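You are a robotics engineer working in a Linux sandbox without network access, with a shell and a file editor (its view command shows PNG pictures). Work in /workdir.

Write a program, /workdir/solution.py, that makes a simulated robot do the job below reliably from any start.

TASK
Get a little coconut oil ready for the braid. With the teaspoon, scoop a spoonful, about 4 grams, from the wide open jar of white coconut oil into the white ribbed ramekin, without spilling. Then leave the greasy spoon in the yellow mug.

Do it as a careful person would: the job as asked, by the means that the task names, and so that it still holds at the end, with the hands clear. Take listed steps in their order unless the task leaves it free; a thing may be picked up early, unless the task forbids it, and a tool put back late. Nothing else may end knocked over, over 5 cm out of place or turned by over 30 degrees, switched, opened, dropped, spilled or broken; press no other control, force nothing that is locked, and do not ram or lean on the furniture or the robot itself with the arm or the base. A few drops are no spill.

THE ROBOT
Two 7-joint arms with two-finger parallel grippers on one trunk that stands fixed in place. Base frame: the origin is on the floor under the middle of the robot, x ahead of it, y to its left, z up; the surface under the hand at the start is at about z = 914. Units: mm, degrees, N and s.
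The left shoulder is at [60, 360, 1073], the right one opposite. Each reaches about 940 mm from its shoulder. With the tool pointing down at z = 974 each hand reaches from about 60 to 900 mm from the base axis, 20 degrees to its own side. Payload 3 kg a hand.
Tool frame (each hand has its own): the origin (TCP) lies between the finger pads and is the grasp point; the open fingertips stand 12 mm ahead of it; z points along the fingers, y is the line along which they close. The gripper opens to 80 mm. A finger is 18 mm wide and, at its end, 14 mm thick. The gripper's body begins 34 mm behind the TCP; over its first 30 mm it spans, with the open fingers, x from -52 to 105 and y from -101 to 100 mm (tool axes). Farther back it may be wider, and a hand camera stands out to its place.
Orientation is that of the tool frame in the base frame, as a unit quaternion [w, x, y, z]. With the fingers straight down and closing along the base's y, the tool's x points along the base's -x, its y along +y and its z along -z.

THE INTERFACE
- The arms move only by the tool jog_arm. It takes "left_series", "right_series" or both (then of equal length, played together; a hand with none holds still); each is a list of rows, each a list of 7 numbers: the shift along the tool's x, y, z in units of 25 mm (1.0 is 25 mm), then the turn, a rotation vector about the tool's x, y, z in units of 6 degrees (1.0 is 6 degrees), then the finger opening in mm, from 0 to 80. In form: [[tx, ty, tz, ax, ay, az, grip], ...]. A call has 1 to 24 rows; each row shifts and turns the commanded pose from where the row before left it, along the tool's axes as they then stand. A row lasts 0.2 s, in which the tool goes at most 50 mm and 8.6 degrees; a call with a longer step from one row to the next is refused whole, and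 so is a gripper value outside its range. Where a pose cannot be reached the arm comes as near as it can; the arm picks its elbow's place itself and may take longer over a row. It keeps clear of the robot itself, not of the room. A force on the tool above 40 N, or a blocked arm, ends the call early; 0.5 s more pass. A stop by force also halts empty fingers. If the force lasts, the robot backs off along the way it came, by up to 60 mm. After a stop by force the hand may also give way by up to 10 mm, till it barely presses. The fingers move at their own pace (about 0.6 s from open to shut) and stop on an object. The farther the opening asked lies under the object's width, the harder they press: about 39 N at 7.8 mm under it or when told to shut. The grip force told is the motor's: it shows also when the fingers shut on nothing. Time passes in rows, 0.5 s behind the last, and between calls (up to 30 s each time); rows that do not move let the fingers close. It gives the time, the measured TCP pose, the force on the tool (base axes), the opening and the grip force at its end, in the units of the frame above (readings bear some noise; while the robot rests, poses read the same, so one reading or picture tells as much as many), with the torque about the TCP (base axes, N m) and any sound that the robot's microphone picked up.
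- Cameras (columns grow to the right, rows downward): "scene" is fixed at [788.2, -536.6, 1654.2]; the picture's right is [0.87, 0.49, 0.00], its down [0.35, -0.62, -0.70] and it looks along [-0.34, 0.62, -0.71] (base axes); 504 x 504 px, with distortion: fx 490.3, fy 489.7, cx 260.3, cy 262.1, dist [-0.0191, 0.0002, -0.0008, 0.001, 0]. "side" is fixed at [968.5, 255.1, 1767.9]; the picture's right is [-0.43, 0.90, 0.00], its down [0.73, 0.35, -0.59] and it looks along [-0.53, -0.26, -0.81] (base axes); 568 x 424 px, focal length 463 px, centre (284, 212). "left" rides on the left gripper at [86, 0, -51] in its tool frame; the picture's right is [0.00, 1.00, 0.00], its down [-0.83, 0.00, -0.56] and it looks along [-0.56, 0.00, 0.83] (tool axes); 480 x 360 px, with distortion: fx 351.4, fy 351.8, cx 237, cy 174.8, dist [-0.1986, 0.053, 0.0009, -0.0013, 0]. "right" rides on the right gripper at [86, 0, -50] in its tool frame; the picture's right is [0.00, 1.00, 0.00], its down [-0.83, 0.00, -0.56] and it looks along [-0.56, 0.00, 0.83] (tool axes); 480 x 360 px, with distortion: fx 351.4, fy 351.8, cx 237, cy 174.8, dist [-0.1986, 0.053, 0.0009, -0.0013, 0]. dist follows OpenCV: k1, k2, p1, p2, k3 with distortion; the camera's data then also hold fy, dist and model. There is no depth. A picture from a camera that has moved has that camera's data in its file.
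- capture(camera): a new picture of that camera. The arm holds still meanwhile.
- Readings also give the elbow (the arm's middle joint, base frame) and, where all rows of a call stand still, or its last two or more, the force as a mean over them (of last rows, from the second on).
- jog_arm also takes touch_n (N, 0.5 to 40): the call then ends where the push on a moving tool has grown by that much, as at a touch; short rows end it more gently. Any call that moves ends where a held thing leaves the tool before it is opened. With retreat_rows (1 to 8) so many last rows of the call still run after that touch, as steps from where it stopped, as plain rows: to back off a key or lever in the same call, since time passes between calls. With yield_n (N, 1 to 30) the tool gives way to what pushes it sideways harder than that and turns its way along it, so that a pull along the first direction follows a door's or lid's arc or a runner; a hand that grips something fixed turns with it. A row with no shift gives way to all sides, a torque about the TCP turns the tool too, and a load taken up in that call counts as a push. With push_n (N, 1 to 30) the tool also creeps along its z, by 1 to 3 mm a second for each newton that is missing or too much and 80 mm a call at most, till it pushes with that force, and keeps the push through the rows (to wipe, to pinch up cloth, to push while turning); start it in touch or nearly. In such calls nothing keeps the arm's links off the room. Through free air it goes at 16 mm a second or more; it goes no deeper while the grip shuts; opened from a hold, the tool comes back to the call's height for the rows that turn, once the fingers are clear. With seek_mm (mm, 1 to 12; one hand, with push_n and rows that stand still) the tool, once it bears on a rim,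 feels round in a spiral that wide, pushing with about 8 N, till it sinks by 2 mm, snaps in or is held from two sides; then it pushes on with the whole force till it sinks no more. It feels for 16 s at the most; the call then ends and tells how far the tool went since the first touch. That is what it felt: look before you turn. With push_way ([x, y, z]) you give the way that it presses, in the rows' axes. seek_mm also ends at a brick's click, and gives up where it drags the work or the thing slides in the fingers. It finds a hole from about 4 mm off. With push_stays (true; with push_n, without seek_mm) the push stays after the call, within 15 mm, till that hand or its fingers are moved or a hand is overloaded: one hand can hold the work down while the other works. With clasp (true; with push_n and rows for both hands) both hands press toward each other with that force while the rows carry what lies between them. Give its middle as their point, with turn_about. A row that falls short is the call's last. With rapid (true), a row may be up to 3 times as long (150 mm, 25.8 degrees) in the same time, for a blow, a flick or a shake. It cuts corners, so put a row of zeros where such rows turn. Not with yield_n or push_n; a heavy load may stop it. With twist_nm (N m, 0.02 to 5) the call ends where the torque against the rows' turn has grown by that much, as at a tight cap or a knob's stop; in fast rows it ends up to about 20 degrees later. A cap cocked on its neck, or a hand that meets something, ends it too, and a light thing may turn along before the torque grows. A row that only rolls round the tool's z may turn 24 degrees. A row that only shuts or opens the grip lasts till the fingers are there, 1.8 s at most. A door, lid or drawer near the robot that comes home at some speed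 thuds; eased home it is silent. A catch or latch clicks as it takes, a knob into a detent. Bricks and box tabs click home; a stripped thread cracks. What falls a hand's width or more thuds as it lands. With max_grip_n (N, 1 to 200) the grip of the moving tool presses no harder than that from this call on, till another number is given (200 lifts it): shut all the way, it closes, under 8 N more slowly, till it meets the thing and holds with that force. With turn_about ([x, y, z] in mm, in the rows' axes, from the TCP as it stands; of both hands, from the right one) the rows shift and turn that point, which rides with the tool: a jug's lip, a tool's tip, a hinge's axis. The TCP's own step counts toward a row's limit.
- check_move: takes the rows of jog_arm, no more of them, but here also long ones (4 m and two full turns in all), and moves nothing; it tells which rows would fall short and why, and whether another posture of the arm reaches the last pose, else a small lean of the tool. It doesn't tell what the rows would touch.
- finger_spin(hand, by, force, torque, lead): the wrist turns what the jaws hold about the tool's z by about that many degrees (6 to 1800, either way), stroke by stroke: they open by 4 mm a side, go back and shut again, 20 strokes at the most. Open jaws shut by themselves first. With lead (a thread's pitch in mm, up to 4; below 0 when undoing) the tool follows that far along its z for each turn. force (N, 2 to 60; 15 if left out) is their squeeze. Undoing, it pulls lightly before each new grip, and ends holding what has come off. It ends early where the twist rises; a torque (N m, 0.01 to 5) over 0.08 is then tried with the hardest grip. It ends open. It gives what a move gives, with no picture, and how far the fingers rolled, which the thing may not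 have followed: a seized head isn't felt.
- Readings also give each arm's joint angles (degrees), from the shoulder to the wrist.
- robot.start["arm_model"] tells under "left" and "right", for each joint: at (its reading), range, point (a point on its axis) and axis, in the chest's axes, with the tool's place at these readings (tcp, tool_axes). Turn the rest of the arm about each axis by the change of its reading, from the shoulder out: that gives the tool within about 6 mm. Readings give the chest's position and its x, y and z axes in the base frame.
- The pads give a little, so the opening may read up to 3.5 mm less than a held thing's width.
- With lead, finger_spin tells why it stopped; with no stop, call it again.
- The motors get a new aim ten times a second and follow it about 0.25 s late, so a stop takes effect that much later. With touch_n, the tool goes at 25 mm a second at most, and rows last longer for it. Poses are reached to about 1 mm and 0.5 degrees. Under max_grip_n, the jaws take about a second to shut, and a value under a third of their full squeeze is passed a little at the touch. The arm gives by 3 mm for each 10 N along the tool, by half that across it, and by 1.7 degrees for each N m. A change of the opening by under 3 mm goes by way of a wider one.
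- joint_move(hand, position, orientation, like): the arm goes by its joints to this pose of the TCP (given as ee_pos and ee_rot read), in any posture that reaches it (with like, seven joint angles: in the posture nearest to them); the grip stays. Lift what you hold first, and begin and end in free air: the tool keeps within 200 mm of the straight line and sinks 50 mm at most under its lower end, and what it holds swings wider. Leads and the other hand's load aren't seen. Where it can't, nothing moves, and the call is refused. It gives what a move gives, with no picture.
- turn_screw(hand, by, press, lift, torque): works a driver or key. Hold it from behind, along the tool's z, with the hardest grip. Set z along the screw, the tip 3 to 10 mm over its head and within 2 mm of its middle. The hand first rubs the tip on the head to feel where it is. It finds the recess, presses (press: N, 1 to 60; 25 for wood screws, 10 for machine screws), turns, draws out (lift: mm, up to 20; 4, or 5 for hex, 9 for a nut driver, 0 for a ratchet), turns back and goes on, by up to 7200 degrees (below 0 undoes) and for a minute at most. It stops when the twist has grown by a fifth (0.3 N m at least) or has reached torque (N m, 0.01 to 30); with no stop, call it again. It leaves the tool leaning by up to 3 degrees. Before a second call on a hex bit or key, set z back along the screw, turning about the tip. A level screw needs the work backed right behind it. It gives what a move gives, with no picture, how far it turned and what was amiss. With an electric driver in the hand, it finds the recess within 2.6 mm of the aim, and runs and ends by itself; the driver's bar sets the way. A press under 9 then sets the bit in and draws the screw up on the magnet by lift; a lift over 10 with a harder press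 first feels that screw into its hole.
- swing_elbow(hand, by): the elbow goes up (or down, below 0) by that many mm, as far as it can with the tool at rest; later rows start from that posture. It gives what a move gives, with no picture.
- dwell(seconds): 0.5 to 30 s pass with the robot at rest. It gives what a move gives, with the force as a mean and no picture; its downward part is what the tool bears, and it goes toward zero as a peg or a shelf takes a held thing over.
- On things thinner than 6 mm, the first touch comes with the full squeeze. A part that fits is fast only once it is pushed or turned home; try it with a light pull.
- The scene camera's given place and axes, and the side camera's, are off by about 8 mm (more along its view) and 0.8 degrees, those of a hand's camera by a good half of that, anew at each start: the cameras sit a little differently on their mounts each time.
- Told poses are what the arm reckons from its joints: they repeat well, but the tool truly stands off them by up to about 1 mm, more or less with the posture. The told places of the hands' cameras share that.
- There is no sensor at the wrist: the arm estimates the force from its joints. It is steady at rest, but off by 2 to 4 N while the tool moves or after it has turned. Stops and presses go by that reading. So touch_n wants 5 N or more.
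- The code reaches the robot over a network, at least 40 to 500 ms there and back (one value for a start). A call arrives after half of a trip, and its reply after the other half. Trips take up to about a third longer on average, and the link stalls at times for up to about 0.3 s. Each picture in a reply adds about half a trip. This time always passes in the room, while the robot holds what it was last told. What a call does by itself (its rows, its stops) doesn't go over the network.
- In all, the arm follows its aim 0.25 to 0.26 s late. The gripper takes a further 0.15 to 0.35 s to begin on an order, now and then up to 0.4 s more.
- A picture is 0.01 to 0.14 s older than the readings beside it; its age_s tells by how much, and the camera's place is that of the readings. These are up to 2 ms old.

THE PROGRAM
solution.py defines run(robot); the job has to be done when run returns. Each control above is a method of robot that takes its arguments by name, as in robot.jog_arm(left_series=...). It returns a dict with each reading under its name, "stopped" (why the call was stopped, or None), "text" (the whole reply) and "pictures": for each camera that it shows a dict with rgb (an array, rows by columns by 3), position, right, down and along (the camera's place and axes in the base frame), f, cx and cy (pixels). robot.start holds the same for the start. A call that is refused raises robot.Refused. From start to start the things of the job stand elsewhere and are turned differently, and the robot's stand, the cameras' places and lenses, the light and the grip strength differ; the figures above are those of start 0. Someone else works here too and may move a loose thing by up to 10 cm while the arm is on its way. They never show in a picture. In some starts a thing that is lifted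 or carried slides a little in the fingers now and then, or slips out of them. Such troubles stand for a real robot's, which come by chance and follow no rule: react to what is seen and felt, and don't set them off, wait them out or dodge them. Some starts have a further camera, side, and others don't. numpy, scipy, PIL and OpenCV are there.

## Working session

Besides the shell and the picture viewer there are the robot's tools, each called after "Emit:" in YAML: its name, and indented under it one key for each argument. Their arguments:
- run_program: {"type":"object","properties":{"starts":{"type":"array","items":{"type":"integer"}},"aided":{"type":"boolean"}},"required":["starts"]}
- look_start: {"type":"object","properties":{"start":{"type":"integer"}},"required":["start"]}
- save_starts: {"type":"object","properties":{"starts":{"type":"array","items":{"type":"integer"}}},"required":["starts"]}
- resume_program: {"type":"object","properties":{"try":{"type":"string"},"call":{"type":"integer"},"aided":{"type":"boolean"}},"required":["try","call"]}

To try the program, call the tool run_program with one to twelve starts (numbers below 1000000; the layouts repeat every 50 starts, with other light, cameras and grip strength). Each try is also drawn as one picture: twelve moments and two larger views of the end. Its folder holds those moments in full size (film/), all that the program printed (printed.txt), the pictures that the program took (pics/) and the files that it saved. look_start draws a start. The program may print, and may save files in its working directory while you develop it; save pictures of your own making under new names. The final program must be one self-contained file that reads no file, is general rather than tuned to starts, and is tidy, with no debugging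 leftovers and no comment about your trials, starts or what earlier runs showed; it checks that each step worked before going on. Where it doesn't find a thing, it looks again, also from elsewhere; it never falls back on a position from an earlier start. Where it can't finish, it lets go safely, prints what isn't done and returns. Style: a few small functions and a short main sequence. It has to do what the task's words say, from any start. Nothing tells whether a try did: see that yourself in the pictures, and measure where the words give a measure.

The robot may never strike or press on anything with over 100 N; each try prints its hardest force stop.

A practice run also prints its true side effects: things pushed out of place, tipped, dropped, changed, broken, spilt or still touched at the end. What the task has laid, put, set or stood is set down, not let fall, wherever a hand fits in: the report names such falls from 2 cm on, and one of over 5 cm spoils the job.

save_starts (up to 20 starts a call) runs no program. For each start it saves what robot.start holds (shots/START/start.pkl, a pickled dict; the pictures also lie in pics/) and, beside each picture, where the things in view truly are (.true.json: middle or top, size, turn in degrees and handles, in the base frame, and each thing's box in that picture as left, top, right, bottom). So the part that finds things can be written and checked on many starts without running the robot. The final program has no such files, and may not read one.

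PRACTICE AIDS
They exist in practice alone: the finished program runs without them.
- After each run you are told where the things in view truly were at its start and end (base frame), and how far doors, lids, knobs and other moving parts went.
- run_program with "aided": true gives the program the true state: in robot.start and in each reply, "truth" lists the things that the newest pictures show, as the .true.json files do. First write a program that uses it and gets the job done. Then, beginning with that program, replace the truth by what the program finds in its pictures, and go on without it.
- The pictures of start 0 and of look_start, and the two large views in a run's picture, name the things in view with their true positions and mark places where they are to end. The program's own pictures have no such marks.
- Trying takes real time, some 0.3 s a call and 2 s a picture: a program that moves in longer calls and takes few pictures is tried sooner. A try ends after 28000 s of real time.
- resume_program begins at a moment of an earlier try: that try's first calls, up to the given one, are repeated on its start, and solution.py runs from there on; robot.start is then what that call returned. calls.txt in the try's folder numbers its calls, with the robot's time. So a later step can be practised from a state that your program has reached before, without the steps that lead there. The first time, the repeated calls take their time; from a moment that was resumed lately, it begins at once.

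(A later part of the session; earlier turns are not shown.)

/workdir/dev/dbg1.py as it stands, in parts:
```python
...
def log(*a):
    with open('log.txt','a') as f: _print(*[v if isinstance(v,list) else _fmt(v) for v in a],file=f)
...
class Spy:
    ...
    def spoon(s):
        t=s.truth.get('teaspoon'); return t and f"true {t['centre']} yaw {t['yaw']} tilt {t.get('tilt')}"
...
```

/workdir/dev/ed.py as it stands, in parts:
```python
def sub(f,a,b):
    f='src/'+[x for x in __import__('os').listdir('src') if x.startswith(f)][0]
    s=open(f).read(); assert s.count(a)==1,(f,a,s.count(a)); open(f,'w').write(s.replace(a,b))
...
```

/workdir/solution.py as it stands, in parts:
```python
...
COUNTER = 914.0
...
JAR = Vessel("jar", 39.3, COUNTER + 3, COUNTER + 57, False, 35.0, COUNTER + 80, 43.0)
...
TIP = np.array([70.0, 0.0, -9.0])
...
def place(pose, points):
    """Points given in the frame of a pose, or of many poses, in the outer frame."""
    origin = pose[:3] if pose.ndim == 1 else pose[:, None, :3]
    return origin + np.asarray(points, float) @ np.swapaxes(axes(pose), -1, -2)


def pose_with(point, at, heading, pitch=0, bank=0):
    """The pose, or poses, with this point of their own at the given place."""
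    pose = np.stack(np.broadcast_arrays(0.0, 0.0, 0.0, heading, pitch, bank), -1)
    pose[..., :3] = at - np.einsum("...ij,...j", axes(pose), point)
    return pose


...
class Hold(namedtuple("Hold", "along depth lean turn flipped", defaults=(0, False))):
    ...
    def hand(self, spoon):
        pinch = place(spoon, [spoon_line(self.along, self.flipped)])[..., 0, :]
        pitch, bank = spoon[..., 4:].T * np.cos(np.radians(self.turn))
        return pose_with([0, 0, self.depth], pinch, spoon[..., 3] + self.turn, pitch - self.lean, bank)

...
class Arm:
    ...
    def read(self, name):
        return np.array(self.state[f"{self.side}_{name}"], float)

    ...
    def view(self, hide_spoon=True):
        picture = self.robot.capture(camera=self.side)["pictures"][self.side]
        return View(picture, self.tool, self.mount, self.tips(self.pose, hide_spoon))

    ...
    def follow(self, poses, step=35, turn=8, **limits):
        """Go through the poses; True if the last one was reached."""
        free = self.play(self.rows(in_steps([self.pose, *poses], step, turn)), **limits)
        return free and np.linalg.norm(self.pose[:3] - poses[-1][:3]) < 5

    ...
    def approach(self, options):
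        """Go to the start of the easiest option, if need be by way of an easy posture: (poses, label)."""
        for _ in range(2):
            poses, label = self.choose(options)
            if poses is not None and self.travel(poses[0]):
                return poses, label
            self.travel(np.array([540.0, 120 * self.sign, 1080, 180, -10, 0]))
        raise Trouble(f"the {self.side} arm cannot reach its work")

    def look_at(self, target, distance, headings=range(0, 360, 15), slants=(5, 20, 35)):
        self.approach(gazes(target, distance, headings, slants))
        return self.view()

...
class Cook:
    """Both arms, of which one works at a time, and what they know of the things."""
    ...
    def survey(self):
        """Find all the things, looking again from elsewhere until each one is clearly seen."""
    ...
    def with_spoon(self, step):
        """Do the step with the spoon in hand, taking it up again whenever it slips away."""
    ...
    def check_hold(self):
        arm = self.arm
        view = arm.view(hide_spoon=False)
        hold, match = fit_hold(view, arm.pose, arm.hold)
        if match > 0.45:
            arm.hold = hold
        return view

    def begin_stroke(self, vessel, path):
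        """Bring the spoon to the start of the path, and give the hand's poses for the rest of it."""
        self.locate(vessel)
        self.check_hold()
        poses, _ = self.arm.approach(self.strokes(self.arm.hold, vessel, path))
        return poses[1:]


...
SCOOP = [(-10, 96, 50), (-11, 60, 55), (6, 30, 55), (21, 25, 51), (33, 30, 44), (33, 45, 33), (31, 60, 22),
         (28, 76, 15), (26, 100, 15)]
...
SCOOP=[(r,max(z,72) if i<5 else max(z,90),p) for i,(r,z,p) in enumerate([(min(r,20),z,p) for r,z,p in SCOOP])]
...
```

```bash
cd /workdir && cat src/d_see.py
```

```text
# ---------------------------------------------------------------- seeing

class View:
    """A hand camera's picture and where it was taken from. Wood is low in the layers grey and blue."""

    def __init__(self, picture, tool, mount, hidden=()):
        self.lens, self.tool = picture, tool
        self.set_mount(mount)
        rgb = cv2.GaussianBlur(picture["rgb"].astype(np.float32), (0, 0), 0.8)
        for ball in hidden:
            radius = ball[3] / self.pixel_size(ball[:3])[0]
            cv2.circle(rgb, self.pixels(ball[:3]).astype(int).tolist(), int(radius), (np.nan,) * 3, -1)
        red, green, blue = np.moveaxis(rgb, -1, 0)
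        self.grey = np.minimum((blue + 2) / (red + 12), 0.7)
        self.blue, self.light = np.log(blue + 25), np.log(green + 10)
        self.usual = np.nanmedian(self.light)
        solid = np.nan_to_num(self.grey, nan=0.7)
        self.thin = self.grey - cv2.morphologyEx(solid, cv2.MORPH_OPEN, np.ones((21, 21), np.uint8))

    def set_mount(self, mount):
        self.origin = self.tool.origin + self.tool.axes @ mount.origin
        self.axes = self.tool.axes @ mount.axes

    def pixel_size(self, points):
        return np.linalg.norm(points - self.origin, axis=-1, keepdims=True) / self.lens["f"]

    def pixels(self, points):
        local = (points - self.origin) @ self.axes
        depth = np.maximum(local[..., 2], 1)
        x, y = local[..., 0] / depth, local[..., 1] / depth
        k1, k2, p1, p2, k3 = self.lens.get("dist", np.zeros(5))
        r = np.minimum(x * x + y * y, 1.5)
        gain = 1 + r * (k1 + r * (k2 + r * k3)) + 2 * np.clip(p1 * y + p2 * x, -0.1, 0.1)
        return np.stack([self.lens["cx"] + self.lens["f"] * (x * gain + p2 * r),
                         self.lens["cy"] + self.lens.get("fy", self.lens["f"]) * (y * gain + p1 * r)], -1)

    def sample(self, layer, points):
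        """The layer's value where each point appears; NaN where it is out of sight."""
        columns, rows = np.moveaxis(self.pixels(points), -1, 0)
        return map_coordinates(layer, [rows, columns], order=1, cval=np.nan)

    def contrast(self, layer, inside, outside):
        return self.sample(layer, inside) - self.sample(layer, outside)

    def outer_edge(self, points, normals):
        """How clearly the colour changes across an outline and stays even beyond it."""
        width = 1.5 * self.pixel_size(points[:, :1]) * normals
        colours = [[self.sample(layer, points + k * width) for layer in (self.light, self.blue)] for k in (-1, 1, 3)]
        across, beyond = np.tanh(5 * np.linalg.norm(np.diff(colours, axis=0), axis=1))
        return across - 0.5 * beyond


def seen_mean(values, least=0.6):
    """The mean of each row over what was in sight, lessened if that is under the least share."""
    count = np.maximum(np.isfinite(values).sum(-1), least * values.shape[-1])
    return np.nansum(values, -1) / count


def grid(*ranges):
    return np.stack(np.meshgrid(*ranges, indexing="ij"), -1).reshape(-1, len(ranges)).astype(float)


def around(centre, reach, step=4):
    return centre[:2] + grid(*[np.arange(-reach, reach + 1, step)] * 2)


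def best_fit(score, guesses, steps):
    """Climb from the best of the guesses in ever finer steps: (parameters, score)."""
    values = np.concatenate([score(part) for part in np.array_split(guesses, len(guesses) // 4000 + 1)])
    best, top = guesses[values.argmax()], values.max()
    moves = grid(*[(-step, 0, step) if step else (0,) for step in steps])
    for scale in (1, 0.5, 0.25, 0.12):
        for _ in range(6):
            values = score(best + scale * moves)
            if values.max() <= top:
                break
            best, top = best + scale * moves[values.argmax()], values.max()
    return best, top


def camera_mount(picture, tool, opening):
    """The camera's frame in the tool frame, corrected by where it sees the white fingertips."""
    mount = Frame((picture["position"] - tool.origin) @ tool.axes,
                  tool.axes.T @ np.transpose([picture[axis] for axis in ("right", "down", "along")]))
    view = View(picture, Frame(np.zeros(3), np.eye(3)), mount)

    def border(inset):
        sides = [(y, z) for y in (9.3 + inset, 14 - inset) for z in np.linspace(1, 11, 5)]
        end = [(y, 12 - inset) for y in np.linspace(10.5, 12.8, 5)]
        return np.array([(9, side * (opening / 2 + y), z) for side in (-1, 1) for y, z in sides + end])

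    def score(shifts):
        return seen_mean(np.tanh(view.contrast(view.blue, border(0.6) - shifts[:, None], border(-0.6) - shifts[:, None])), 1)

    shift, match = best_fit(score, grid(*[np.arange(-12, 12.1, 1.2)] * 3), (0.6, 0.6, 0.6))
    return Frame(mount.origin + shift, mount.axes) if match > 0.3 else mount


def aligned_mount(mount, views, spots):
    """The mount, turned about the fingertips until the views agree on the wood's grain at the spots."""
    def grain(view, turns):
        turned = [at - np.cross(np.radians(turns @ view.tool.axes.T)[:, None], at - view.tool.origin)
                  for at in (spots, spots + [4, 0, 0], spots + [0, 4, 0])]
        return np.hstack([np.tanh(gain * view.contrast(view.light, turned[0], beside))
                          for gain, beside in zip((30, 10), turned[1:])])

    def score(turns):
        grains = [grain(view, turns) for view in views]
        agreement = seen_mean(np.hstack([one * other for one, other in combinations(grains, 2)]), 0.3)
        return agreement - 0.002 * np.sum(turns ** 2, axis=1)

    turn, match = best_fit(score, grid(*[np.arange(-1.6, 1.7, 0.4)] * 3), (0.2, 0.2, 0.2))
    turn = Rotation.from_rotvec(turn * (match > 0.05), degrees=True).as_matrix()
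    return Frame(turn @ mount.origin, turn @ mount.axes)


def fit_vessel(views, vessel, guesses):
    """The middle at which the vessel's outline best matches the views, and how well it does."""
    outward = direction(np.arange(0, 360, 7.5))

    def edges(view, centres):
        rim = np.c_[centres, np.full(len(centres), vessel.level)][:, None] + vessel.ring * outward
        pixel = view.pixel_size(rim[:, :1])
        if vessel.hollow:
            within = 0.3 * np.tanh(view.contrast(view.light, rim - 3 * outward, rim - 12 * outward))
        else:  # from afar, where the hand casts no shade, the oil is evenly white
            uneven = np.abs(view.contrast(view.light, rim - 10 * outward, rim - 22 * outward))
            within = np.where(pixel[..., 0] > 1, 0.1 - np.tanh(3 * uneven), 0)
        rim[np.sum((view.origin - rim) * outward, -1) > 0, 2] = vessel.foot
        widths = 2 * pixel * outward, (pixel + 2.5) * outward
        return within + sum(np.tanh(view.contrast(view.blue, rim - width, rim + width)) for width in widths) / 2

    return best_fit(lambda centres: seen_mean(np.hstack([edges(view, centres) for view in views]), 0.5),
                    guesses, (2, 2))


def spoon_outline(spoons, places, flipped=False):
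    """Points on both edges of the spoon at these places, and the outward directions there."""
    sides, places = np.tile([-1, 1], len(places)), np.repeat(places, 2)
    outline = spoon_line(places, flipped) + np.outer(sides * spoon_half_width(places), [0, 1, 0])
    flare = spoon_half_width(places - 0.5) - spoon_half_width(places + 0.5)
    points = place(spoons, outline)
    return points, place(spoons, outline + unit(np.c_[flare, sides, 0 * flare])) - points


def spoon_match(views, spoons, flipped=False):
    """How well a grey spoon in each of these poses matches the views."""
    points, normals = spoon_outline(spoons, np.r_[-69, np.linspace(-69, 70, 24), 70], flipped)
    values = []
    for view in views:
        width = (0.7 + view.pixel_size(points[:, :1])) * normals
        inside, outside = (view.sample(view.grey, points + side * width) for side in (-1, 1.3))
        lighter = view.contrast(view.light, points - width, points + 1.3 * width)
        on_pale = 0.5 * np.tanh(4 * np.abs(lighter))
        on_wood = np.tanh(4 * (inside - outside)) + np.clip(2 * lighter + 0.4, -1, 0)
        values.append(np.where(outside > 0.42, on_pale, on_wood) - 3 * np.maximum(0.25 - inside, 0))
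    sunk = np.maximum(COUNTER - points[..., 2].min(-1), 0)
    return seen_mean(np.hstack(values), 0.7 / len(views) ** 0.5) - 0.05 * sunk


def fit_spoon(views, spots, lying=True, flips=(False, True)):
    """The spoon with its handle over one of the spots, lying on the counter or else propped up."""
    heights, pitches, along = ([8], [0], -20.0) if lying else (range(24, 132, 4), range(-20, 71, 10), -55.0)
    spots = np.vstack([np.c_[spots, np.full(len(spots), COUNTER + height)] for height in heights])
    thin = seen_mean(np.stack([view.sample(view.thin, spots) for view in views], -1), 0.5 if lying else 1)
    index, heading, pitch = grid(np.argsort(-thin)[:250 if lying else 60], range(0, 360, 4), pitches).T
    fits = []
    for flipped in flips:
        guesses = pose_with(spoon_line(along, flipped), spots[index.astype(int)], heading, pitch)
        if lying:
            guesses[:, 2] = COUNTER
        pose, match = best_fit(lambda spoons: spoon_match(views, spoons, flipped), guesses,
                               (2, 2, 0, 2, 0, 0) if lying else (2, 2, 2, 2, 3, 0))
        fits.append(Spoon(match, pose, flipped, lying))
    return max(fits, key=lambda fit: fit.match)


def refit_spoon(view, spoon):
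    """The lying spoon, looked for only where it was last seen."""
    guesses = spoon.pose + grid(range(-10, 11, 2), range(-10, 11, 2), [0], range(-8, 9, 2), [0], [0])
    pose, match = best_fit(lambda poses: spoon_match([view], poses, spoon.flipped), guesses, (1, 1, 0, 1, 0, 0))
    return spoon._replace(pose=pose, match=match)


def fit_hold(view, hand, hold):
    """The hold after any sliding or tilting of the spoon between the pads, and how well it matches."""
    def score(fits):
        spoons = hold._replace(along=fits[:, 0], lean=fits[:, 1]).spoon(hand)
        spoons[:, :3] += fits[:, 2:] * axes(hand)[:, 1]
        return seen_mean(view.outer_edge(*spoon_outline(spoons, np.linspace(20, 70, 28))), 0.5)

    guesses = [hold.along, hold.lean, 0] + grid(np.arange(-9, 12, 0.6), range(-8, 24), np.arange(-2.4, 2.5, 0.6))
    (along, lean, _), match = best_fit(score, guesses, (0.3, 0.5, 0.3))
    return hold._replace(along=along, lean=lean), match


def microwave_front(views):
    """The y of the front of the black microwave at the right end of the counter."""
    for y in np.arange(-200.0, -600, -4):
        line = grid(range(520, 900, 10), [y], [COUNTER + 15])
        dark = np.concatenate([np.sign(view.usual - 0.8 - view.sample(view.light, line)) for view in views])
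        if seen_mean(dark, 0.1) > 0.2:
            return y
    return -600.0
```

```bash
cd /workdir && cat src/e_job.py src/f_main.py; cat dev/dbg1.py dev/dry.py dev/flip.py dev/ed.py dev/lg.sh dev/off.py dev/dn.py
```

```text
# ---------------------------------------------------------------- handling the spoon

class Cook:
    """Both arms, of which one works at a time, and what they know of the things."""

    def __init__(self, robot):
        self.room = Room()
        self.arms = [Arm(robot, side, self.room) for side in ("left", "right")]
        self.arm = self.spoon = None
        self.jolted, self.served = False, 0.0

    def use(self, arm):
        if arm is not self.arm:
            self.arms[arm.sign > 0].park()
        self.arm = arm
        return arm

    def survey(self):
        """Find all the things, looking again from elsewhere until each one is clearly seen."""
        counter = grid(range(340, 880, 4), range(-440, 580, 4))
        for aside in (0, -90, 90):
            views = self.overlook(self.arms[0], 280 + aside) + self.overlook(self.arms[1], -150 - aside)
            self.room.centres, self.room.microwave, matches = {}, microwave_front(views) + 6, []
            for vessel in (JAR, RAMEKIN, MUG):
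                spots = self.room.free_spots(counter[counter[:, 1] < 250])
                self.room.centres[vessel], match = fit_vessel(views, vessel, spots)
                matches.append(match)
            self.spoon = fit_spoon(views, counter[counter[:, 0] < 820], flips=[False])
            if min(matches) > 0.35 and self.spoon.match > 0.5:
                return
        raise Trouble("the spoon, the jar, the ramekin and the mug are not all to be seen")

    def overlook(self, arm, y):
        """Three views of a stretch of the counter, which also serve to align the arm's camera."""
        views = [self.use(arm).look_at([x, y, COUNTER], 460, (heading - 10, heading + 10), (slant, slant + 10))
                 for x, heading, slant in ((500, 180 + 45 * arm.sign, 10), (720, 180, 25), (620, 180 - 45 * arm.sign, 20))]
        arm.mount = aligned_mount(arm.mount, views, grid(range(500, 780, 6), range(y - 140, y + 160, 6), [COUNTER]))
        for view in views:
            view.set_mount(arm.mount)
        return views

    def locate(self, vessel):
        """Look at the vessel from close by, until it is where it was last seen."""
        match = 1
        for _ in range(5):
            known = self.room.centres[vessel]
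            view = self.arm.look_at([*known, vessel.top], 160 if match > 0.3 else 320)
            centre, match = fit_vessel([view], vessel, self.room.free_spots(around(known, 130, 3), vessel))
            if match > 0.3:
                self.room.centres[vessel] = centre
                if np.linalg.norm(centre - known) < 15:
                    return view
        raise Trouble(f"the {vessel.name} is not to be seen")

    def find_spoon(self):
        """Look for the spoon round the hand, from more sides while it is unclear, and at last everywhere."""
        arm, near, views = self.arm, self.arm.pose, []
        for turn in (0, -90, 70):
            headings = 180 + arm.sign * turn + np.arange(-20, 21, 10)
            views.append(arm.look_at([*near[:2], COUNTER], 360, headings, (25, 10, 40)))
            self.spoon = fit_spoon(views, around(near, 260))
            if self.spoon.match > 0.65:
                break
        else:
            self.spoon = max(self.spoon, fit_spoon(views, around(near, 200), lying=False), key=lambda fit: fit.match)
        if self.spoon.match < 0.3:
            self.survey()
        views.append(self.look_across(self.spoon.pose))
        lying = self.spoon.pose[2] < COUNTER + 7 and abs(self.spoon.pose[4]) < 10
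        self.spoon, self.jolted = fit_spoon(views, around(self.spoon.pose, 90, 3), lying), True

    def look_across(self, spoon):
        """A view from the side, where the spoon's curve tells which way up it is."""
        headings = spoon[3] + np.r_[60:121:15, 240:301:15]
        options = gazes(spoon[:3], 220, headings, (40, 30))
        self.easiest({arm: options for arm in self.arms}).approach(options)
        return self.arm.view()

    def easiest(self, options):
        """Turn to the arm that has the easiest option."""
        return self.use(min(self.arms, key=lambda arm: arm.least_effort(options[arm]) + 20 * (arm is not self.arm)))

    def strokes(self, hold, vessel, path):
        """The ways to lead the spoon's tip along a path in a vessel. Banking lets the hand reach farther."""
        ahead, height, pitch = np.transpose(path)
        for heading, bank in product(np.arange(0.0, 360, 10), range(-24, 25, 8)):
            tips = np.c_[self.room.centres[vessel] + np.outer(ahead, direction(heading)[:2]), COUNTER + height]
            yield 10 * abs(bank), hold.hand(pose_with(TIP, tips, heading, pitch, bank)), (heading, bank)

    def worker(self):
        """The arm that does the work at the three vessels most easily."""
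        def effort(arm):
            return 100 * arm.sign + sum(min(1000, arm.least_effort(self.strokes(WORK_HOLD, vessel, path)))
                                        for vessel, path in ((JAR, SCOOP), (RAMEKIN, WIPE), (MUG, STOW)))
        return min(self.arms, key=effort)

    def grasps(self, worker):
        """The ways to take hold of the spoon where it is."""
        spoon, options = self.spoon, []
        askew = self.jolted and spoon.lying and not spoon.flipped
        for along, lean, turn in product((-12, -30, -45, -58), (35, 18, 0), (0, 180)):
            height = place(spoon.pose, spoon_line(along, spoon.flipped))[2] - COUNTER
            room_below = (height - 1 - 9 * np.sin(np.radians(lean))) / np.cos(np.radians(lean))
            hold = Hold(along, max(4, 12 - room_below), lean, turn, spoon.flipped)
            hand = hold.hand(spoon.pose)
            if self.room.gap(finger_balls(hand, 24), tight=True) > -3:
                cost = 0 if worker and self.fit_for_work(hold) else 200 - 3 * along
                options.append((cost + 60 * askew, [raised(hand, 100), hand], hold))
                if askew:
                    options.append((cost, [raised(hand, 100), hand, self.on_handle_end(hold)], hold))
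        return options

    def fit_for_work(self, hold):
        return self.spoon.lying and hold._replace(depth=WORK_HOLD.depth) in (WORK_HOLD, TURNING_HOLD)

    def grasp(self, arm, options):
        """Close the fingers on the spoon, checking on the way down that it is still there."""
        arm.opening = 60.0
        (_, hand, *press), hold = arm.approach(options)
        self.spoon.pose[3] = hand[3] - hold.turn
        self.check_spoon()
        arm.opening = 24.0
        arm.follow([raised(hold.hand(self.spoon.pose), 20)], step=25)
        self.check_spoon()
        if press:
            self.press_level(hold)
        arm.feel_down_to(hold.hand(self.spoon.pose))
        arm.hold, self.jolted = hold, False
        arm.set_fingers(0, max_grip_n=200)

    def check_spoon(self):
        if self.spoon.lying:
            self.spoon = refit_spoon(self.arm.view(), self.spoon)
            if self.spoon.match < 0.5:
                raise SpoonLost

    def on_handle_end(self, hold):
        return pose_with([-9, 0, 12], place(self.spoon.pose, spoon_line(-62)), *hold.hand(self.spoon.pose)[3:])

    def press_level(self, hold):
        """Press on the end of the handle, for a spoon that lies askew would roll over between the pads."""
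        arm, end = self.arm, self.on_handle_end(hold)
        arm.set_fingers(0)
        arm.follow([raised(end, 28), raised(end, 8)], step=15)
        arm.feel_down_to(raised(end, -2))
        arm.opening = 24.0
        arm.follow([raised(end, 28), raised(hold.hand(self.spoon.pose), 20)])
        self.check_spoon()

    def free_places(self, worker):
        """Poses for the spoon on the open counter, with a cost that is low if the worker can take it well there."""
        for x, y, heading in product((540, 600), range(-40, 281, 40), range(0, 360, 30)):
            spoon = np.array([x, y, COUNTER, heading, 0, 0])
            if self.room.gap(spoon_balls(raised(spoon, 45))) > 35:
                way = sum(np.linalg.norm(spoon[:2] - end[:2]) for end in (self.arm.pose, self.room.centres[JAR]))
                yield min(worker.effort([WORK_HOLD.hand(spoon)]), 300) + 0.1 * way, spoon

    def lay_down(self, worker):
        arm, hold = self.arm, self.arm.hold
        poses, spoon = arm.approach([(cost, [raised(hold.hand(spoon), 20), hold.hand(spoon)], spoon)
                                     for cost, spoon in self.free_places(worker)])
        arm.feel_down_to(poses[1])
        arm.release()
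        if self.spoon.lying:
            self.spoon = self.spoon._replace(pose=spoon)
        else:
            self.find_spoon()

    def turn_over(self):
        """Stand the spoon on its tip past upright, then lower the handle, which pivots in a light grip."""
        arm, hold = self.arm, self.arm.hold

        def lowering(spoon):
            tip = np.r_[place(spoon, TIP)[:2], COUNTER]
            for height, pitch in ((12, 70), (0, 70), (0, 55), (0, 40), (2, 20), (8, 4)):
                pinch = place(pose_with(TIP, tip + [0, 0, height], spoon[3], pitch), spoon_line(hold.along))
                yield pose_with([0, 0, hold.depth], pinch, spoon[3] + 180, pitch / 70 * (110 - hold.lean))

        poses, _ = arm.approach([(cost, list(lowering(spoon)), None) for cost, spoon in self.free_places(arm)])
        arm.follow(poses[1:], step=8, turn=5, max_grip_n=5)
        arm.release()
        self.find_spoon()

    def take_spoon(self):
        """Get the spoon into the working hand, by way of the counter if it lies awkwardly."""
        worker = self.worker()
        for _ in range(7):
            options = {arm: self.grasps(arm is worker) for arm in self.arms}
            arm = self.easiest(options)
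            self.grasp(arm, options[arm])
            arm.follow([raised(arm.pose, 20)])
            if arm is not worker or not self.fit_for_work(arm.hold):
                self.lay_down(worker)
            elif arm.hold.flipped:
                self.turn_over()
            else:
                return
        raise Trouble("the spoon cannot be taken up")

    def with_spoon(self, step):
        """Do the step with the spoon in hand, taking it up again whenever it slips away."""
        for attempt in range(10):
            try:
                if attempt:
                    self.find_spoon()
                if not self.arm.hold:
                    self.take_spoon()
                return step(self)
            except SpoonLost:
                self.arm.release()
        raise Trouble("the spoon keeps slipping out of the fingers")

    def check_hold(self):
        arm = self.arm
        view = arm.view(hide_spoon=False)
        hold, match = fit_hold(view, arm.pose, arm.hold)
        if match > 0.45:
            arm.hold = hold
        return view

    def begin_stroke(self, vessel, path):
        """Bring the spoon to the start of the path, and give the hand's poses for the rest of it."""
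        self.locate(vessel)
        self.check_hold()
        poses, _ = self.arm.approach(self.strokes(self.arm.hold, vessel, path))
        return poses[1:]


# ---------------------------------------------------------------- the job

# The path of the spoon's tip in each vessel: ahead of its middle, above the counter, spoon's pitch.
SCOOP = [(-10, 96, 50), (-11, 60, 55), (6, 30, 55), (21, 25, 51), (33, 30, 44), (33, 45, 33), (31, 60, 22),
         (28, 76, 15), (26, 100, 15)]
WIPE = [(20, 75, 50), (20, 22, 70), (20, 5, 70), (-15, 5, 70), (-15, 36, 70), (0, 75, 60)]
STOW = [(5, 120, 65), (26, 12, 60)]
WORK_HOLD = Hold(along=-12, depth=8, lean=35)
TURNING_HOLD = WORK_HOLD._replace(along=-45, flipped=True)


def serve_oil(cook):
    poses = cook.begin_stroke(JAR, SCOOP)
    cook.arm.follow(poses[:1], step=12)
    cook.arm.follow(poses[1:], step=4.5, turn=3.5)
    poses = cook.begin_stroke(RAMEKIN, WIPE)
    cook.arm.follow(poses[:1], step=12)
    cook.arm.follow(poses[1:3], step=4)
    cook.arm.follow(poses[3:], step=12)


def stow_spoon(cook):
    arm = cook.arm
    arm.follow(cook.begin_stroke(MUG, STOW), step=12)
    arm.release()
    cook.locate(MUG)


def run(robot):
    cook = Cook(robot)
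    try:
        cook.survey()
        cook.with_spoon(serve_oil)
        cook.with_spoon(stow_spoon)
    except Trouble as trouble:
        print(f"Not done: {trouble}.")
    cook.arm.park()

import json, pickle, traceback, time as _time
_print=print
def _fmt(v):
    if isinstance(v,np.ndarray): return np.round(v,1).tolist()
    if isinstance(v,(float,np.floating)): return round(float(v),2)
    if isinstance(v,Vessel): return v.name
    if isinstance(v,Arm): return v.side
    if isinstance(v,tuple): return tuple(_fmt(x) for x in v)
    if isinstance(v,list): return f'[{len(v)}]'
    if isinstance(v,(str,int,bool,np.bool_,type(None))): return v
    return type(v).__name__
def log(*a):
    with open('log.txt','a') as f: _print(*[v if isinstance(v,list) else _fmt(v) for v in a],file=f)
DATA=[]; SPY=[None]; TAG=['start']
class Spy:
    def __init__(s,robot):
        s._r=robot; s.start=robot.start; s.Refused=robot.Refused; s.truth={}; s.n=0; s.t=0; s._note(robot.start); SPY[0]=s
    def _note(s,r):
        for t in r.get('truth',[]):
            o=s.truth.get(t['name'])
            if o and t['name']!='teaspoon' and 'centre' in t and np.abs(np.subtract(o['centre'],t['centre'])).max()>2: log('MOVED',t['name'],o['centre'],t['centre'])
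            s.truth[t['name']]=t
    def __getattr__(s,name):
        def call(**kw):
            r=getattr(s._r,name)(**kw); s._note(r); s.n+=1
            side='left' if 'left_series' in kw else 'right'
            if name=='jog_arm':
                s.t=r['time_s']
                q=r[side+'_ee_rot']; e=Rotation.from_quat([*q[1:],q[0]]).as_euler('ZYX',degrees=True)
                log('   ',s.n,side[0],r['time_s'],len(kw[side+'_series']),[round(v) for v in r[side+'_ee_pos']],[round(v) for v in e[:2]],'w',r[side+'_width'],'F',[round(v) for v in r[side+'_wrist_force']],'q',[round(v) for v in r[side+'_joint angles']])
                if r['stopped']: log('STOP',s.n,r['stopped'][:110])
                for k in r:
                    if 'sound' in k or 'heard' in k: log('SOUND',k,str(r[k]))
            elif name=='check_move':
                if 'fall short' in r['text']: log('  check',s.n,r['text'][:160])
            return r
        return call
    def centre(s,v):
        t=s.truth.get({'jar':'coconut oil jar','ramekin':'oil dish','mug':'mug'}[v.name])
        if not t: return np.zeros(2)
        c=np.array(t['centre'][:2])
        return c-18.5*direction(float(t['yaw']))[:2] if v.name=='mug' else c
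    def spoon(s):
        t=s.truth.get('teaspoon'); return t and f"true {t['centre']} yaw {t['yaw']} tilt {t.get('tilt')}"
def _wrap(name,after):
    f=globals()[name]
    def g(*a,**k):
        r=f(*a,**k); after(r,*a,**k); return r
    globals()[name]=g
_wrap('fit_vessel',lambda r,views,v,g: log(' vessel',v,r[0],'match',r[1],'err',r[0]-SPY[0].centre(v)))
_wrap('fit_spoon',lambda r,*a,**k: log(' spoon',r,'mid',place(r.pose,[0,0,-7]),SPY[0].spoon()))
_wrap('refit_spoon',lambda r,*a,**k: log(' refit',r.match,r.pose,SPY[0].spoon()))
_wrap('aligned_mount',lambda r,m,*a: log(' align',np.round(Rotation.from_matrix(r.axes@m.axes.T).as_rotvec(degrees=True),2).tolist(),r.origin))
_wrap('fit_hold',lambda r,view,hand,hold: log(' hold',r[0][:3],'match',r[1],'mid',place(r[0].spoon(hand),[0,0,-7]),r[0].spoon(hand)[3:],SPY[0].spoon()))
def _trace(owner,name):
    f=getattr(owner,name) if owner else globals()[name]
    def g(*a,**k):
        log('>',name,*[_fmt(v) for v in a[1:]],'call',SPY[0].n); TAG.append(name+''.join('_'+v.name for v in a if isinstance(v,Vessel)))
        try: return f(*a,**k)
        finally: TAG.pop()
    setattr(owner,name,g) if owner else globals().update({name:g})
for _n in 'survey locate find_spoon grasp lay_down check_hold press_level turn_over drag_clear serve_oil stow_spoon scoop wipe weigh let_go'.split():
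    if hasattr(Cook,_n): _trace(Cook,_n)
    elif _n in globals(): _trace(None,_n)
_view=Arm.view
def _rec(a,pic,tag): DATA.append(dict(tag=tag,n=SPY[0].n,side=a.side,pic=pic,pos=a.read('ee_pos'),rot=a.read('ee_rot'),width=a.read('width'),truth=dict(SPY[0].truth),hold=a.hold and tuple(a.hold),mount=tuple(a.mount),centres={v.name:c for v,c in a.room.centres.items()}))
def _v(a,*p,**k):
    v=_view(a,*p,**k); _rec(a,v.lens,TAG[-1]); return v
Arm.view=_v
_init=Arm.__init__
def _i(a,*p): _init(a,*p); _rec(a,a.state['pictures'][a.side],'start')
Arm.__init__=_i
_choose=Arm.choose
def _c(a,o):
    r=_choose(a,o)
    if r[0] is None or r[1] is not None: log(' chose',a,r[1],'effort',r[0] is not None and a.effort(r[0]))
    return r
Arm.choose=_c
_run=run
def run(robot):
    try: _run(Spy(robot))
    except Exception: log(traceback.format_exc()); raise
    finally: log('END',SPY[0].t,SPY[0].spoon()); pickle.dump(DATA,open('data.pkl','wb'))
SCOOP=[(r,max(z,72) if i<5 else max(z,90),p) for i,(r,z,p) in enumerate([(min(r,20),z,p) for r,z,p in SCOOP])]
_take=Cook.take_spoon; _done=[]
def _t(c):
    t=SPY[0].start['truth']; j=[x for x in t if x['name']=='coconut oil jar'][0]['centre']
    if not _done and int(j[0]) in FLIP:
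        _done.append(1); w=c.worker()
        for k in range(2):
            H=WORK_HOLD._replace(along=-45,depth=13); hand=H.hand(c.spoon.pose); o=[(0,[raised(hand,100),hand],H)]
            if w.least_effort(o)<150: break
            options={a:c.grasps(False) for a in c.arms}; a=c.easiest(options); c.grasp(a,options[a]); a.follow([raised(a.pose,20)]); c.lay_down(w)
        c.grasp(c.use(w),o); w.follow([raised(w.pose,20)]); c.turn_over()
    _take(c)
Cook.take_spoon=_t
FLIP=(495,607)
def sub(f,a,b):
    f='src/'+[x for x in __import__('os').listdir('src') if x.startswith(f)][0]
    s=open(f).read(); assert s.count(a)==1,(f,a,s.count(a)); open(f,'w').write(s.replace(a,b))
def cut(f,a,z,b):
    f='src/'+[x for x in __import__('os').listdir('src') if x.startswith(f)][0]
    s=open(f).read(); assert s.count(a)==1,(f,a,s.count(a)); i=s.index(a); j=s.index(z,i+1) if z else len(s); open(f,'w').write(s[:i]+b+s[j:])
#!/bin/bash
grep -v "^    " $1/log.txt | sed 's/np.float64(\([-0-9.]*\))/\1/g; s/\.0\([],) ]\)/\1/g; s/, /,/g' | cut -c1-${W:-170}
import sys,pickle,glob,time,os
sys.path.insert(0,'dev')
from montage import montage
exec(''.join(open(f).read() for f in sorted(glob.glob('src/*.py'))))
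np.set_printoptions(precision=1,suppress=True,linewidth=200)
NAMES={'jar':'coconut oil jar','ramekin':'oil dish','mug':'mug'}
def rot(e): return Rotation.from_quat(np.roll(e['rot'],-1))
def centre(e,v):
    t=e['truth'][NAMES[v.name]]; c=np.array(t['centre'][:2])
    return c-18.5*direction(float(t['yaw']))[:2] if v.name=='mug' else c
def loadrun(d):
    D=pickle.load(open(d+'/data.pkl','rb')); M={}
    for e in D:
        R=rot(e); tool=Frame(e['pos'],R.as_matrix())
        if 'mount' in e: M[e['side']]=Frame(*e['mount'])
        elif e['tag']=='start': M[e['side']]=camera_mount(e['pic'],tool,e['width'])
        e['mount']=M[e['side']]
        e['hand']=np.r_[e['pos'],Rotation.from_matrix(R.as_matrix()*[1,-1,-1]).as_euler('ZXY',degrees=True)[[0,2,1]]]
        if e.get('hold'): e['hold']=Hold(*e['hold']) if len(e['hold'])>3 else Hold(-12,8,*e['hold'][1:])
        balls=finger_balls(e['hand'],e['width'])
        e['bare']=View(e['pic'],tool,e['mount'],balls)
        if e.get('hold'): balls=np.vstack([balls,spoon_balls(e['hold'].spoon(e['hand']))])
        e['view']=View(e['pic'],tool,e['mount'],balls)
    return D
def draw(e,pts,im=None,col=(255,0,0),view='view',z=2):
    if im is None: im=cv2.resize(e['pic']['rgb'][...,::-1],None,fx=z,fy=z,interpolation=cv2.INTER_CUBIC)
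    for p in e[view].pixels(np.array(pts,float).reshape(-1,3)):
        if np.abs(p).max()<5000: cv2.circle(im,(int((p[0]+.5)*z),int((p[1]+.5)*z)),1,col,-1)
    return im

def outline(sp,fl=False):
    p=np.linspace(-68.5,70.5,40); return np.vstack([place(sp,spoon_line(p,fl)+np.outer(g*spoon_half_width(p),[0,1,0])) for g in (-1,1)])
import sys,cv2,pickle
sys.path.insert(0,'dev')
from montage import montage
cols=int(sys.argv[1]); sc=float(sys.argv[2]); ims=[];lab=[]
for a in sys.argv[3:]:
    d,r=a.split(':'); R=[[int(x) for x in p.split('-')] for p in r.split(',')]; d='runs/'+d.replace('_','_start')
    for e in pickle.load(open(d+'/data.pkl','rb')):
        if any(p[0]<=e['n']<=p[-1] for p in R): ims.append(e['pic']['rgb'][...,::-1]); lab.append(a.split(':')[0]+f" {e['n']} "+e['tag'])
cv2.imwrite('tmp/m.png',montage(ims,cols,int(480*sc),int(360*sc),lab))
```

```bash
cd /workdir && ls runs | tail -60 | tr '\n' ' '; ls runs/022_start7; dev/lg.sh runs/022_start7; cat dev/mock.py; cat shots/0/pics/*scene*.true.json 2>/dev/null | head -c 2500
```

```text
002_start0 003_start0 004_start0 005_start0 006_start0 006_start10 006_start17 006_start5 007_start2 008_start2 009_start2 010_start52 011_start52 012_start52 013_start52 014_start52 015_start52 016_start52 017_start2 018_start3 019_start12 019_start3 019_start5 019_start6 020_start0 020_start1 020_start10 020_start3 020_start4 020_start7 021_start0 021_start10 021_start12 021_start3 021_start7 021_start8 022_start12 022_start5 022_start7 022_start8 calls.txt
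data.pkl
film
film.png
log.txt
pics
printed.txt
solution.py
> survey call 0
 align [0.25,-0.2,-0.27] [88.2,-5.3,-48.2]
 align [-0.03,0.08,-0.37] [89,0.8,-47]
 vessel jar [647.5,-116] match 0.84 err [0.5,0]
 vessel ramekin [685.2,39.7] match 0.81 err [0.2,0.7]
 vessel mug [631.8,-270.8] match 0.79 err [-1.8,3.4]
 spoon (0.71,[536.4,224.8,914,34.5,0,0],False,True) mid [536.4,224.8,921] true [536,225,921] yaw 34 tilt 0
> grasp right [24] call 20
 chose right (-12,4,0,180,False) effort 9.31
 refit 0.93 [536.3,225.4,914,33.4,0,0] true [536,225,921] yaw 34 tilt 0
 refit 0.88 [534.6,224.5,914,34.1,0,0] true [536,225,921] yaw 34 tilt 0
> lay_down right call 28
 chose right [540,80,914,330,0,0] effort 0.0
> grasp right [24] call 33
 chose right (-12,7.86,35,0,False) effort 0.0
 refit 0.74 [538.5,80.5,914,329.1,0,0] true [539,81,921] yaw -30 tilt 5
 refit 0.94 [539,79.9,914,329.2,0,0] true [539,81,921] yaw -30 tilt 5
> serve_oil call 41
> locate jar call 41
 vessel jar [647.7,-116.7] match 0.69 err [0.7,-0.7]
> check_hold call 44
 hold (-13.65,7.86,34.94) match 0.69 mid [630.2,-106.4,1058.3] [330.1,5.9,0.3] true [629,-105,1058] yaw -29 tilt 9
 chose right (330,0) effort 0.0
> locate ramekin call 49
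 vessel ramekin [684.7,38] match 0.98 err [-0.3,-1]
> check_hold call 52
 hold (-3.23,7.86,41.81) match 0.71 mid [659.3,54.9,1022.2] [329.6,12.8,0.1] true [658,55,1023] yaw -30 tilt 12
 chose right (300,0) effort 17.44
> stow_spoon call 58
> locate mug call 58
 vessel mug [633.3,-272.3] match 0.36 err [-0.3,1.9]
> check_hold call 61
 hold (-3,7.86,40.18) match 0.64 mid [616.3,-245.5,1073.1] [300,10.9,-0.2] true [615,-243,1074] yaw -60 tilt 11
 chose right (120,0) effort 78.24
> locate mug call 68
 vessel mug [632.5,-272.8] match 1 err [-1,1.4]
END 120.8 true [640,-284,980] yaw 122 tilt 60
"""kinematic mock with perfect perception, for the logic and the planner"""
import sys,pickle,glob,json,traceback
exec(''.join(open(f).read() for f in sorted(glob.glob('src/*.py'))))
np.set_printoptions(precision=0,suppress=True,linewidth=200)
S0=pickle.load(open('shots/0/start.pkl','rb'))
class Refused(Exception): pass
class FakeView:
    def __init__(s,*a): pass
    def set_mount(s,m): pass
View=FakeView
camera_mount=lambda *a:None; aligned_mount=lambda *a:None
fit_vessel=lambda views,v,g:(W['c'][v],0.8); microwave_front=lambda v:W['mw']
def fit_spoon(*a,**k): return Spoon(0.8,W['spoon'].copy(),W['flipped'],W['spoon'][2]<920)
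def refit_spoon(v,s):
    p=W['spoon'].copy(); p[3]=s.pose[3]+wrap(p[3]-s.pose[3]); return s._replace(pose=p,match=0.8)
fit_hold=lambda v,h,hold:(hold,0.7)
class Robot:
    Refused=Refused
    def __init__(s): s.start=dict(S0); s.st=dict(S0); s.n=0; s.rows=0
    def capture(s,camera): return {'pictures':{camera:None}}
    def dwell(s,**k): return s.st
    def go(s,kw,move):
        side='left' if 'left_series' in kw else 'right'; rows=kw[side+'_series']; arm=W['cook'].arms[side=='right']
        if not 1<=len(rows)<=24: raise Refused('rows')
        p=np.array(s.st[side+'_ee_pos']); R=Rotation.from_quat(np.roll(s.st[side+'_ee_rot'],-1)); short=False; q7=s.st[side+'_joint angles'][6]
        for r in np.array(rows):
            if move and (np.linalg.norm(r[:3])>2 or np.linalg.norm(r[3:6])*6>8.6): raise Refused('long')
            p=p+R.apply(r[:3]*25); R=R*Rotation.from_rotvec(r[3:6]*6,degrees=True)
            pose=np.r_[p,Rotation.from_matrix(R.as_matrix()*[1,-1,-1]).as_euler('ZXY',degrees=True)[[0,2,1]]]; po=arm.posture(pose); po=Posture(po.balls,*[x[0] for x in po[1:]])
            if po.span>724: short=True
            if move:
                W['gap']=min(W['gap'],W['room'].gap(po.balls)); W['span']=max(W['span'],po.span); W['bend']=min(W['bend'],po.bend)
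                q7+=wrap(po.twist-45-q7); W['twist']=max(W['twist'],abs(q7+45))
        if not move: return {side+' hand would fall short':1} if short else {}
        s.rows+=len(rows)+4; g=rows[-1][6]
        s.st=dict(s.st,**{side+'_ee_pos':p,side+'_ee_rot':np.roll(R.as_quat(),1),side+'_width':max(g,6) if arm.hold else g,side+'_joint angles':[0]*6+[q7],'stopped':None})
        if arm.hold: W['spoon']=arm.hold.spoon(pose)
        if kw.get('max_grip_n',200)<10:
            W['flipped']=False; W['spoon']=pose_with(spoon_line(-45),np.r_[pose[:2],917],pose[3]+180,0.); W['spoon'][2]=914
        return s.st
    def jog_arm(s,**kw): return s.go(kw,True)
    def check_move(s,**kw): return s.go(kw,False)
_i=Cook.__init__
def i(c,r): W['cook']=c; _i(c,r)
Cook.__init__=i
for n in ('grasp','lay_down','turn_over','drag_clear'):
    if hasattr(Cook,n):
        def w(c,*a,f=getattr(Cook,n),n=n): W['log']+=n[0]+c.arm.side[0].upper()+' '; return f(c,*a)
        setattr(Cook,n,w)
def layout(k):
    T={}
    for f in glob.glob(f'shots/{k}/pics/*.true.json'):
        for t in json.load(open(f))['things']: T[t['name']]=t
    c={JAR:np.array(T['coconut oil jar']['centre'][:2]),RAMEKIN:np.array(T['oil dish']['centre'][:2]),MUG:np.array(T['mug']['centre'][:2])-18.5*direction(float(T['mug']['yaw']))[:2]}
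    mw=[t['centre'][1] for n,t in T.items() if ' key' in n]
    return dict(c=c,mw=mw[0] if mw else -398,spoon=np.r_[T['teaspoon']['centre'][:2],914,T['teaspoon']['yaw'],0,0],flipped=False)
def trial(L,name):
    global W
    W=dict(L,gap=99,span=0,twist=0,bend=180,log=''); W['room']=Room(); W['room'].centres=dict(L['c']); W['room'].microwave=L['mw']; r=Robot()
    try: run(r)
    except Exception: traceback.print_exc()
    print(name,W['log'],W['cook'].arm.side,f"gap {W['gap']:.0f} span {W['span']:.0f} twist {W['twist']:.0f} bend {W['bend']:.0f} t {r.rows*0.2:.0f}",flush=True)
if __name__=='__main__':
    for k in sys.argv[2:]: trial(dict(layout(int(k)),flipped=sys.argv[1]=='f'),k)
{"time_s": 0.0, "things": [{"name": "teaspoon", "centre": [614.0, 263.0, 921.0], "size": [140.0, 29.0, 14.0], "yaw": -166.0, "tilt": 0, "foot_top_z": [914.0, 928.0], "handles": [[633.0, 268.0, 921.0]], "box": [331, 239, 395, 258]}, {"name": "coconut oil jar", "centre": [437.0, -127.0, 954.0], "size": [84.0, 84.0, 80.0], "yaw": 156.0, "tilt": 0, "foot_top_z": [914.0, 994.0], "box": [168, 303, 218, 366]}, {"name": "oil dish", "centre": [645.0, -184.0, 937.0], "size": [90.0, 88.0, 46.0], "yaw": 72.0, "tilt": 0, "foot_top_z": [914.0, 960.0], "box": [255, 385, 314, 449]}, {"name": "mug", "centre": [769.0, -40.0, 961.0], "size": [116.0, 78.0, 95.0], "yaw": -62.0, "tilt": 0, "foot_top_z": [914.0, 1009.0], "handles": [[794.0, -88.0, 969.0]], "box": [363, 327, 421, 404]}, {"name": "pizza key", "centre": [503.0, -398.0, 1092.0], "handles": [[503.0, -396.0, 1092.0]], "moves": "slides", "axis": [0.0, -1.0, 0.0], "now": -0.0, "shut_open": [0.0, 2.0]}, {"name": "popcorn key", "centre": [545.0, -398.0, 1092.0], "handles": [[545.0, -396.0, 1092.0]], "moves": "slides", "axis": [0.0, -1.0, 0.0], "now": -0.0, "shut_open":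 [0.0, 2.0]}, {"name": "plate key", "centre": [524.0, -398.0, 1078.0], "handles": [[524.0, -396.0, 1078.0]], "moves": "slides", "axis": [0.0, -1.0, 0.0], "now": -0.0, "shut_open": [0.0, 2.0]}, {"name": "drink key", "centre": [545.0, -398.0, 1078.0], "handles": [[545.0, -396.0, 1078.0]], "moves": "slides", "axis": [0.0, -1.0, 0.0], "now": -0.0, "shut_open": [0.0, 2.0]}, {"name": "melt key", "centre": [502.0, -398.0, 1064.0], "handles": [[502.0, -396.0, 1064.0]], "moves": "slides", "axis": [0.0, -1.0, 0.0], "now": -0.0, "shut_open": [0.0, 2.0]}, {"name": "soften key", "centre": [524.0, -398.0, 1064.0], "handles": [[524.0, -396.0, 1064.0]], "moves": "slides", "axis": [0.0, -1.0, 0.0], "now": -0.0, "shut_open": [0.0, 2.0]}, {"name": "one minute key", "centre": [502.0, -398.0, 1050.0], "handles": [[502.0, -396.0, 1050.0]], "moves": "slides", "axis": [0.0, -1.0, 0.0], "now": -0.0, "shut_open": [0.0, 2.0]}, {"name": "reheat key", "centre": [545.0, -398.0, 1064.0], "handles": [[545.0, -396.0, 1064.0]], "moves": "slides", "axis": [0.0, -1.0, 0.0], "now": -0.0, "shut_open": [0.0, 2.0]}, {"name": "thirty second key", "centre": [524.0, -398.0, 1050.0], "handles": [[524.0, -396.0, 1050.0]], "moves": "slides", "axis": [0.0, -1.0, 0.0], "now": -0.0, "shut_open": [0.0, 2.0]}, {"name": "ten second key", "centre": [545.0, -398.0, 1050.0], "handles": [[545.0, -396.0, 1050.0]],
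```

```bash
cd /workdir && python - <<'E'
exec(open('dev/ed.py').read())
sub('c','''        """Go to the start of the easiest option, if need be by way of an easy posture: (poses, label)."""
''','''        """Go to the start of the easiest option, if need be by way of an easy posture: (poses, label)."""
        options = list(options)
''')
E
cat > dev/x1.py <<'E'
def side_view(cook):
    arm=cook.arm; other=cook.arms[arm.sign>0]; sp=arm.hold.spoon(arm.pose); bowl=place(sp,[52,0,-12])
    back=np.degrees(np.arctan2(*(other.shoulder[:2]-bowl[:2])[::-1]))
    try:
        other.look_at(bowl,260,back+np.arange(-30,31,15),(75,60))
    except Trouble: log('no side view')
def serve_oil(cook):
    arm=cook.arm
    poses = cook.begin_stroke(JAR, SCOOP)
    cook.check_hold()
    arm.follow(poses[:1], step=12)
    arm.follow(poses[1:], step=4.5, turn=3.5)
    cook.check_hold()
    side_view(cook)
    sp=arm.hold.spoon(arm.pose)
    for pitch in (45,70):
        arm.follow([arm.hold.hand(pose_with(TIP,np.r_[cook.room.centres[JAR],COUNTER+105],sp[3],pitch,sp[5]))])
        cook.check_hold()
    cook.arms[arm.sign>0].view()
def run(robot):
    cook = Cook(robot)
    cook.survey()
    cook.with_spoon(serve_oil)
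E
cat src/*.py dev/x1.py dev/dbg1.py > solution.py
```

```text
(no output)
```

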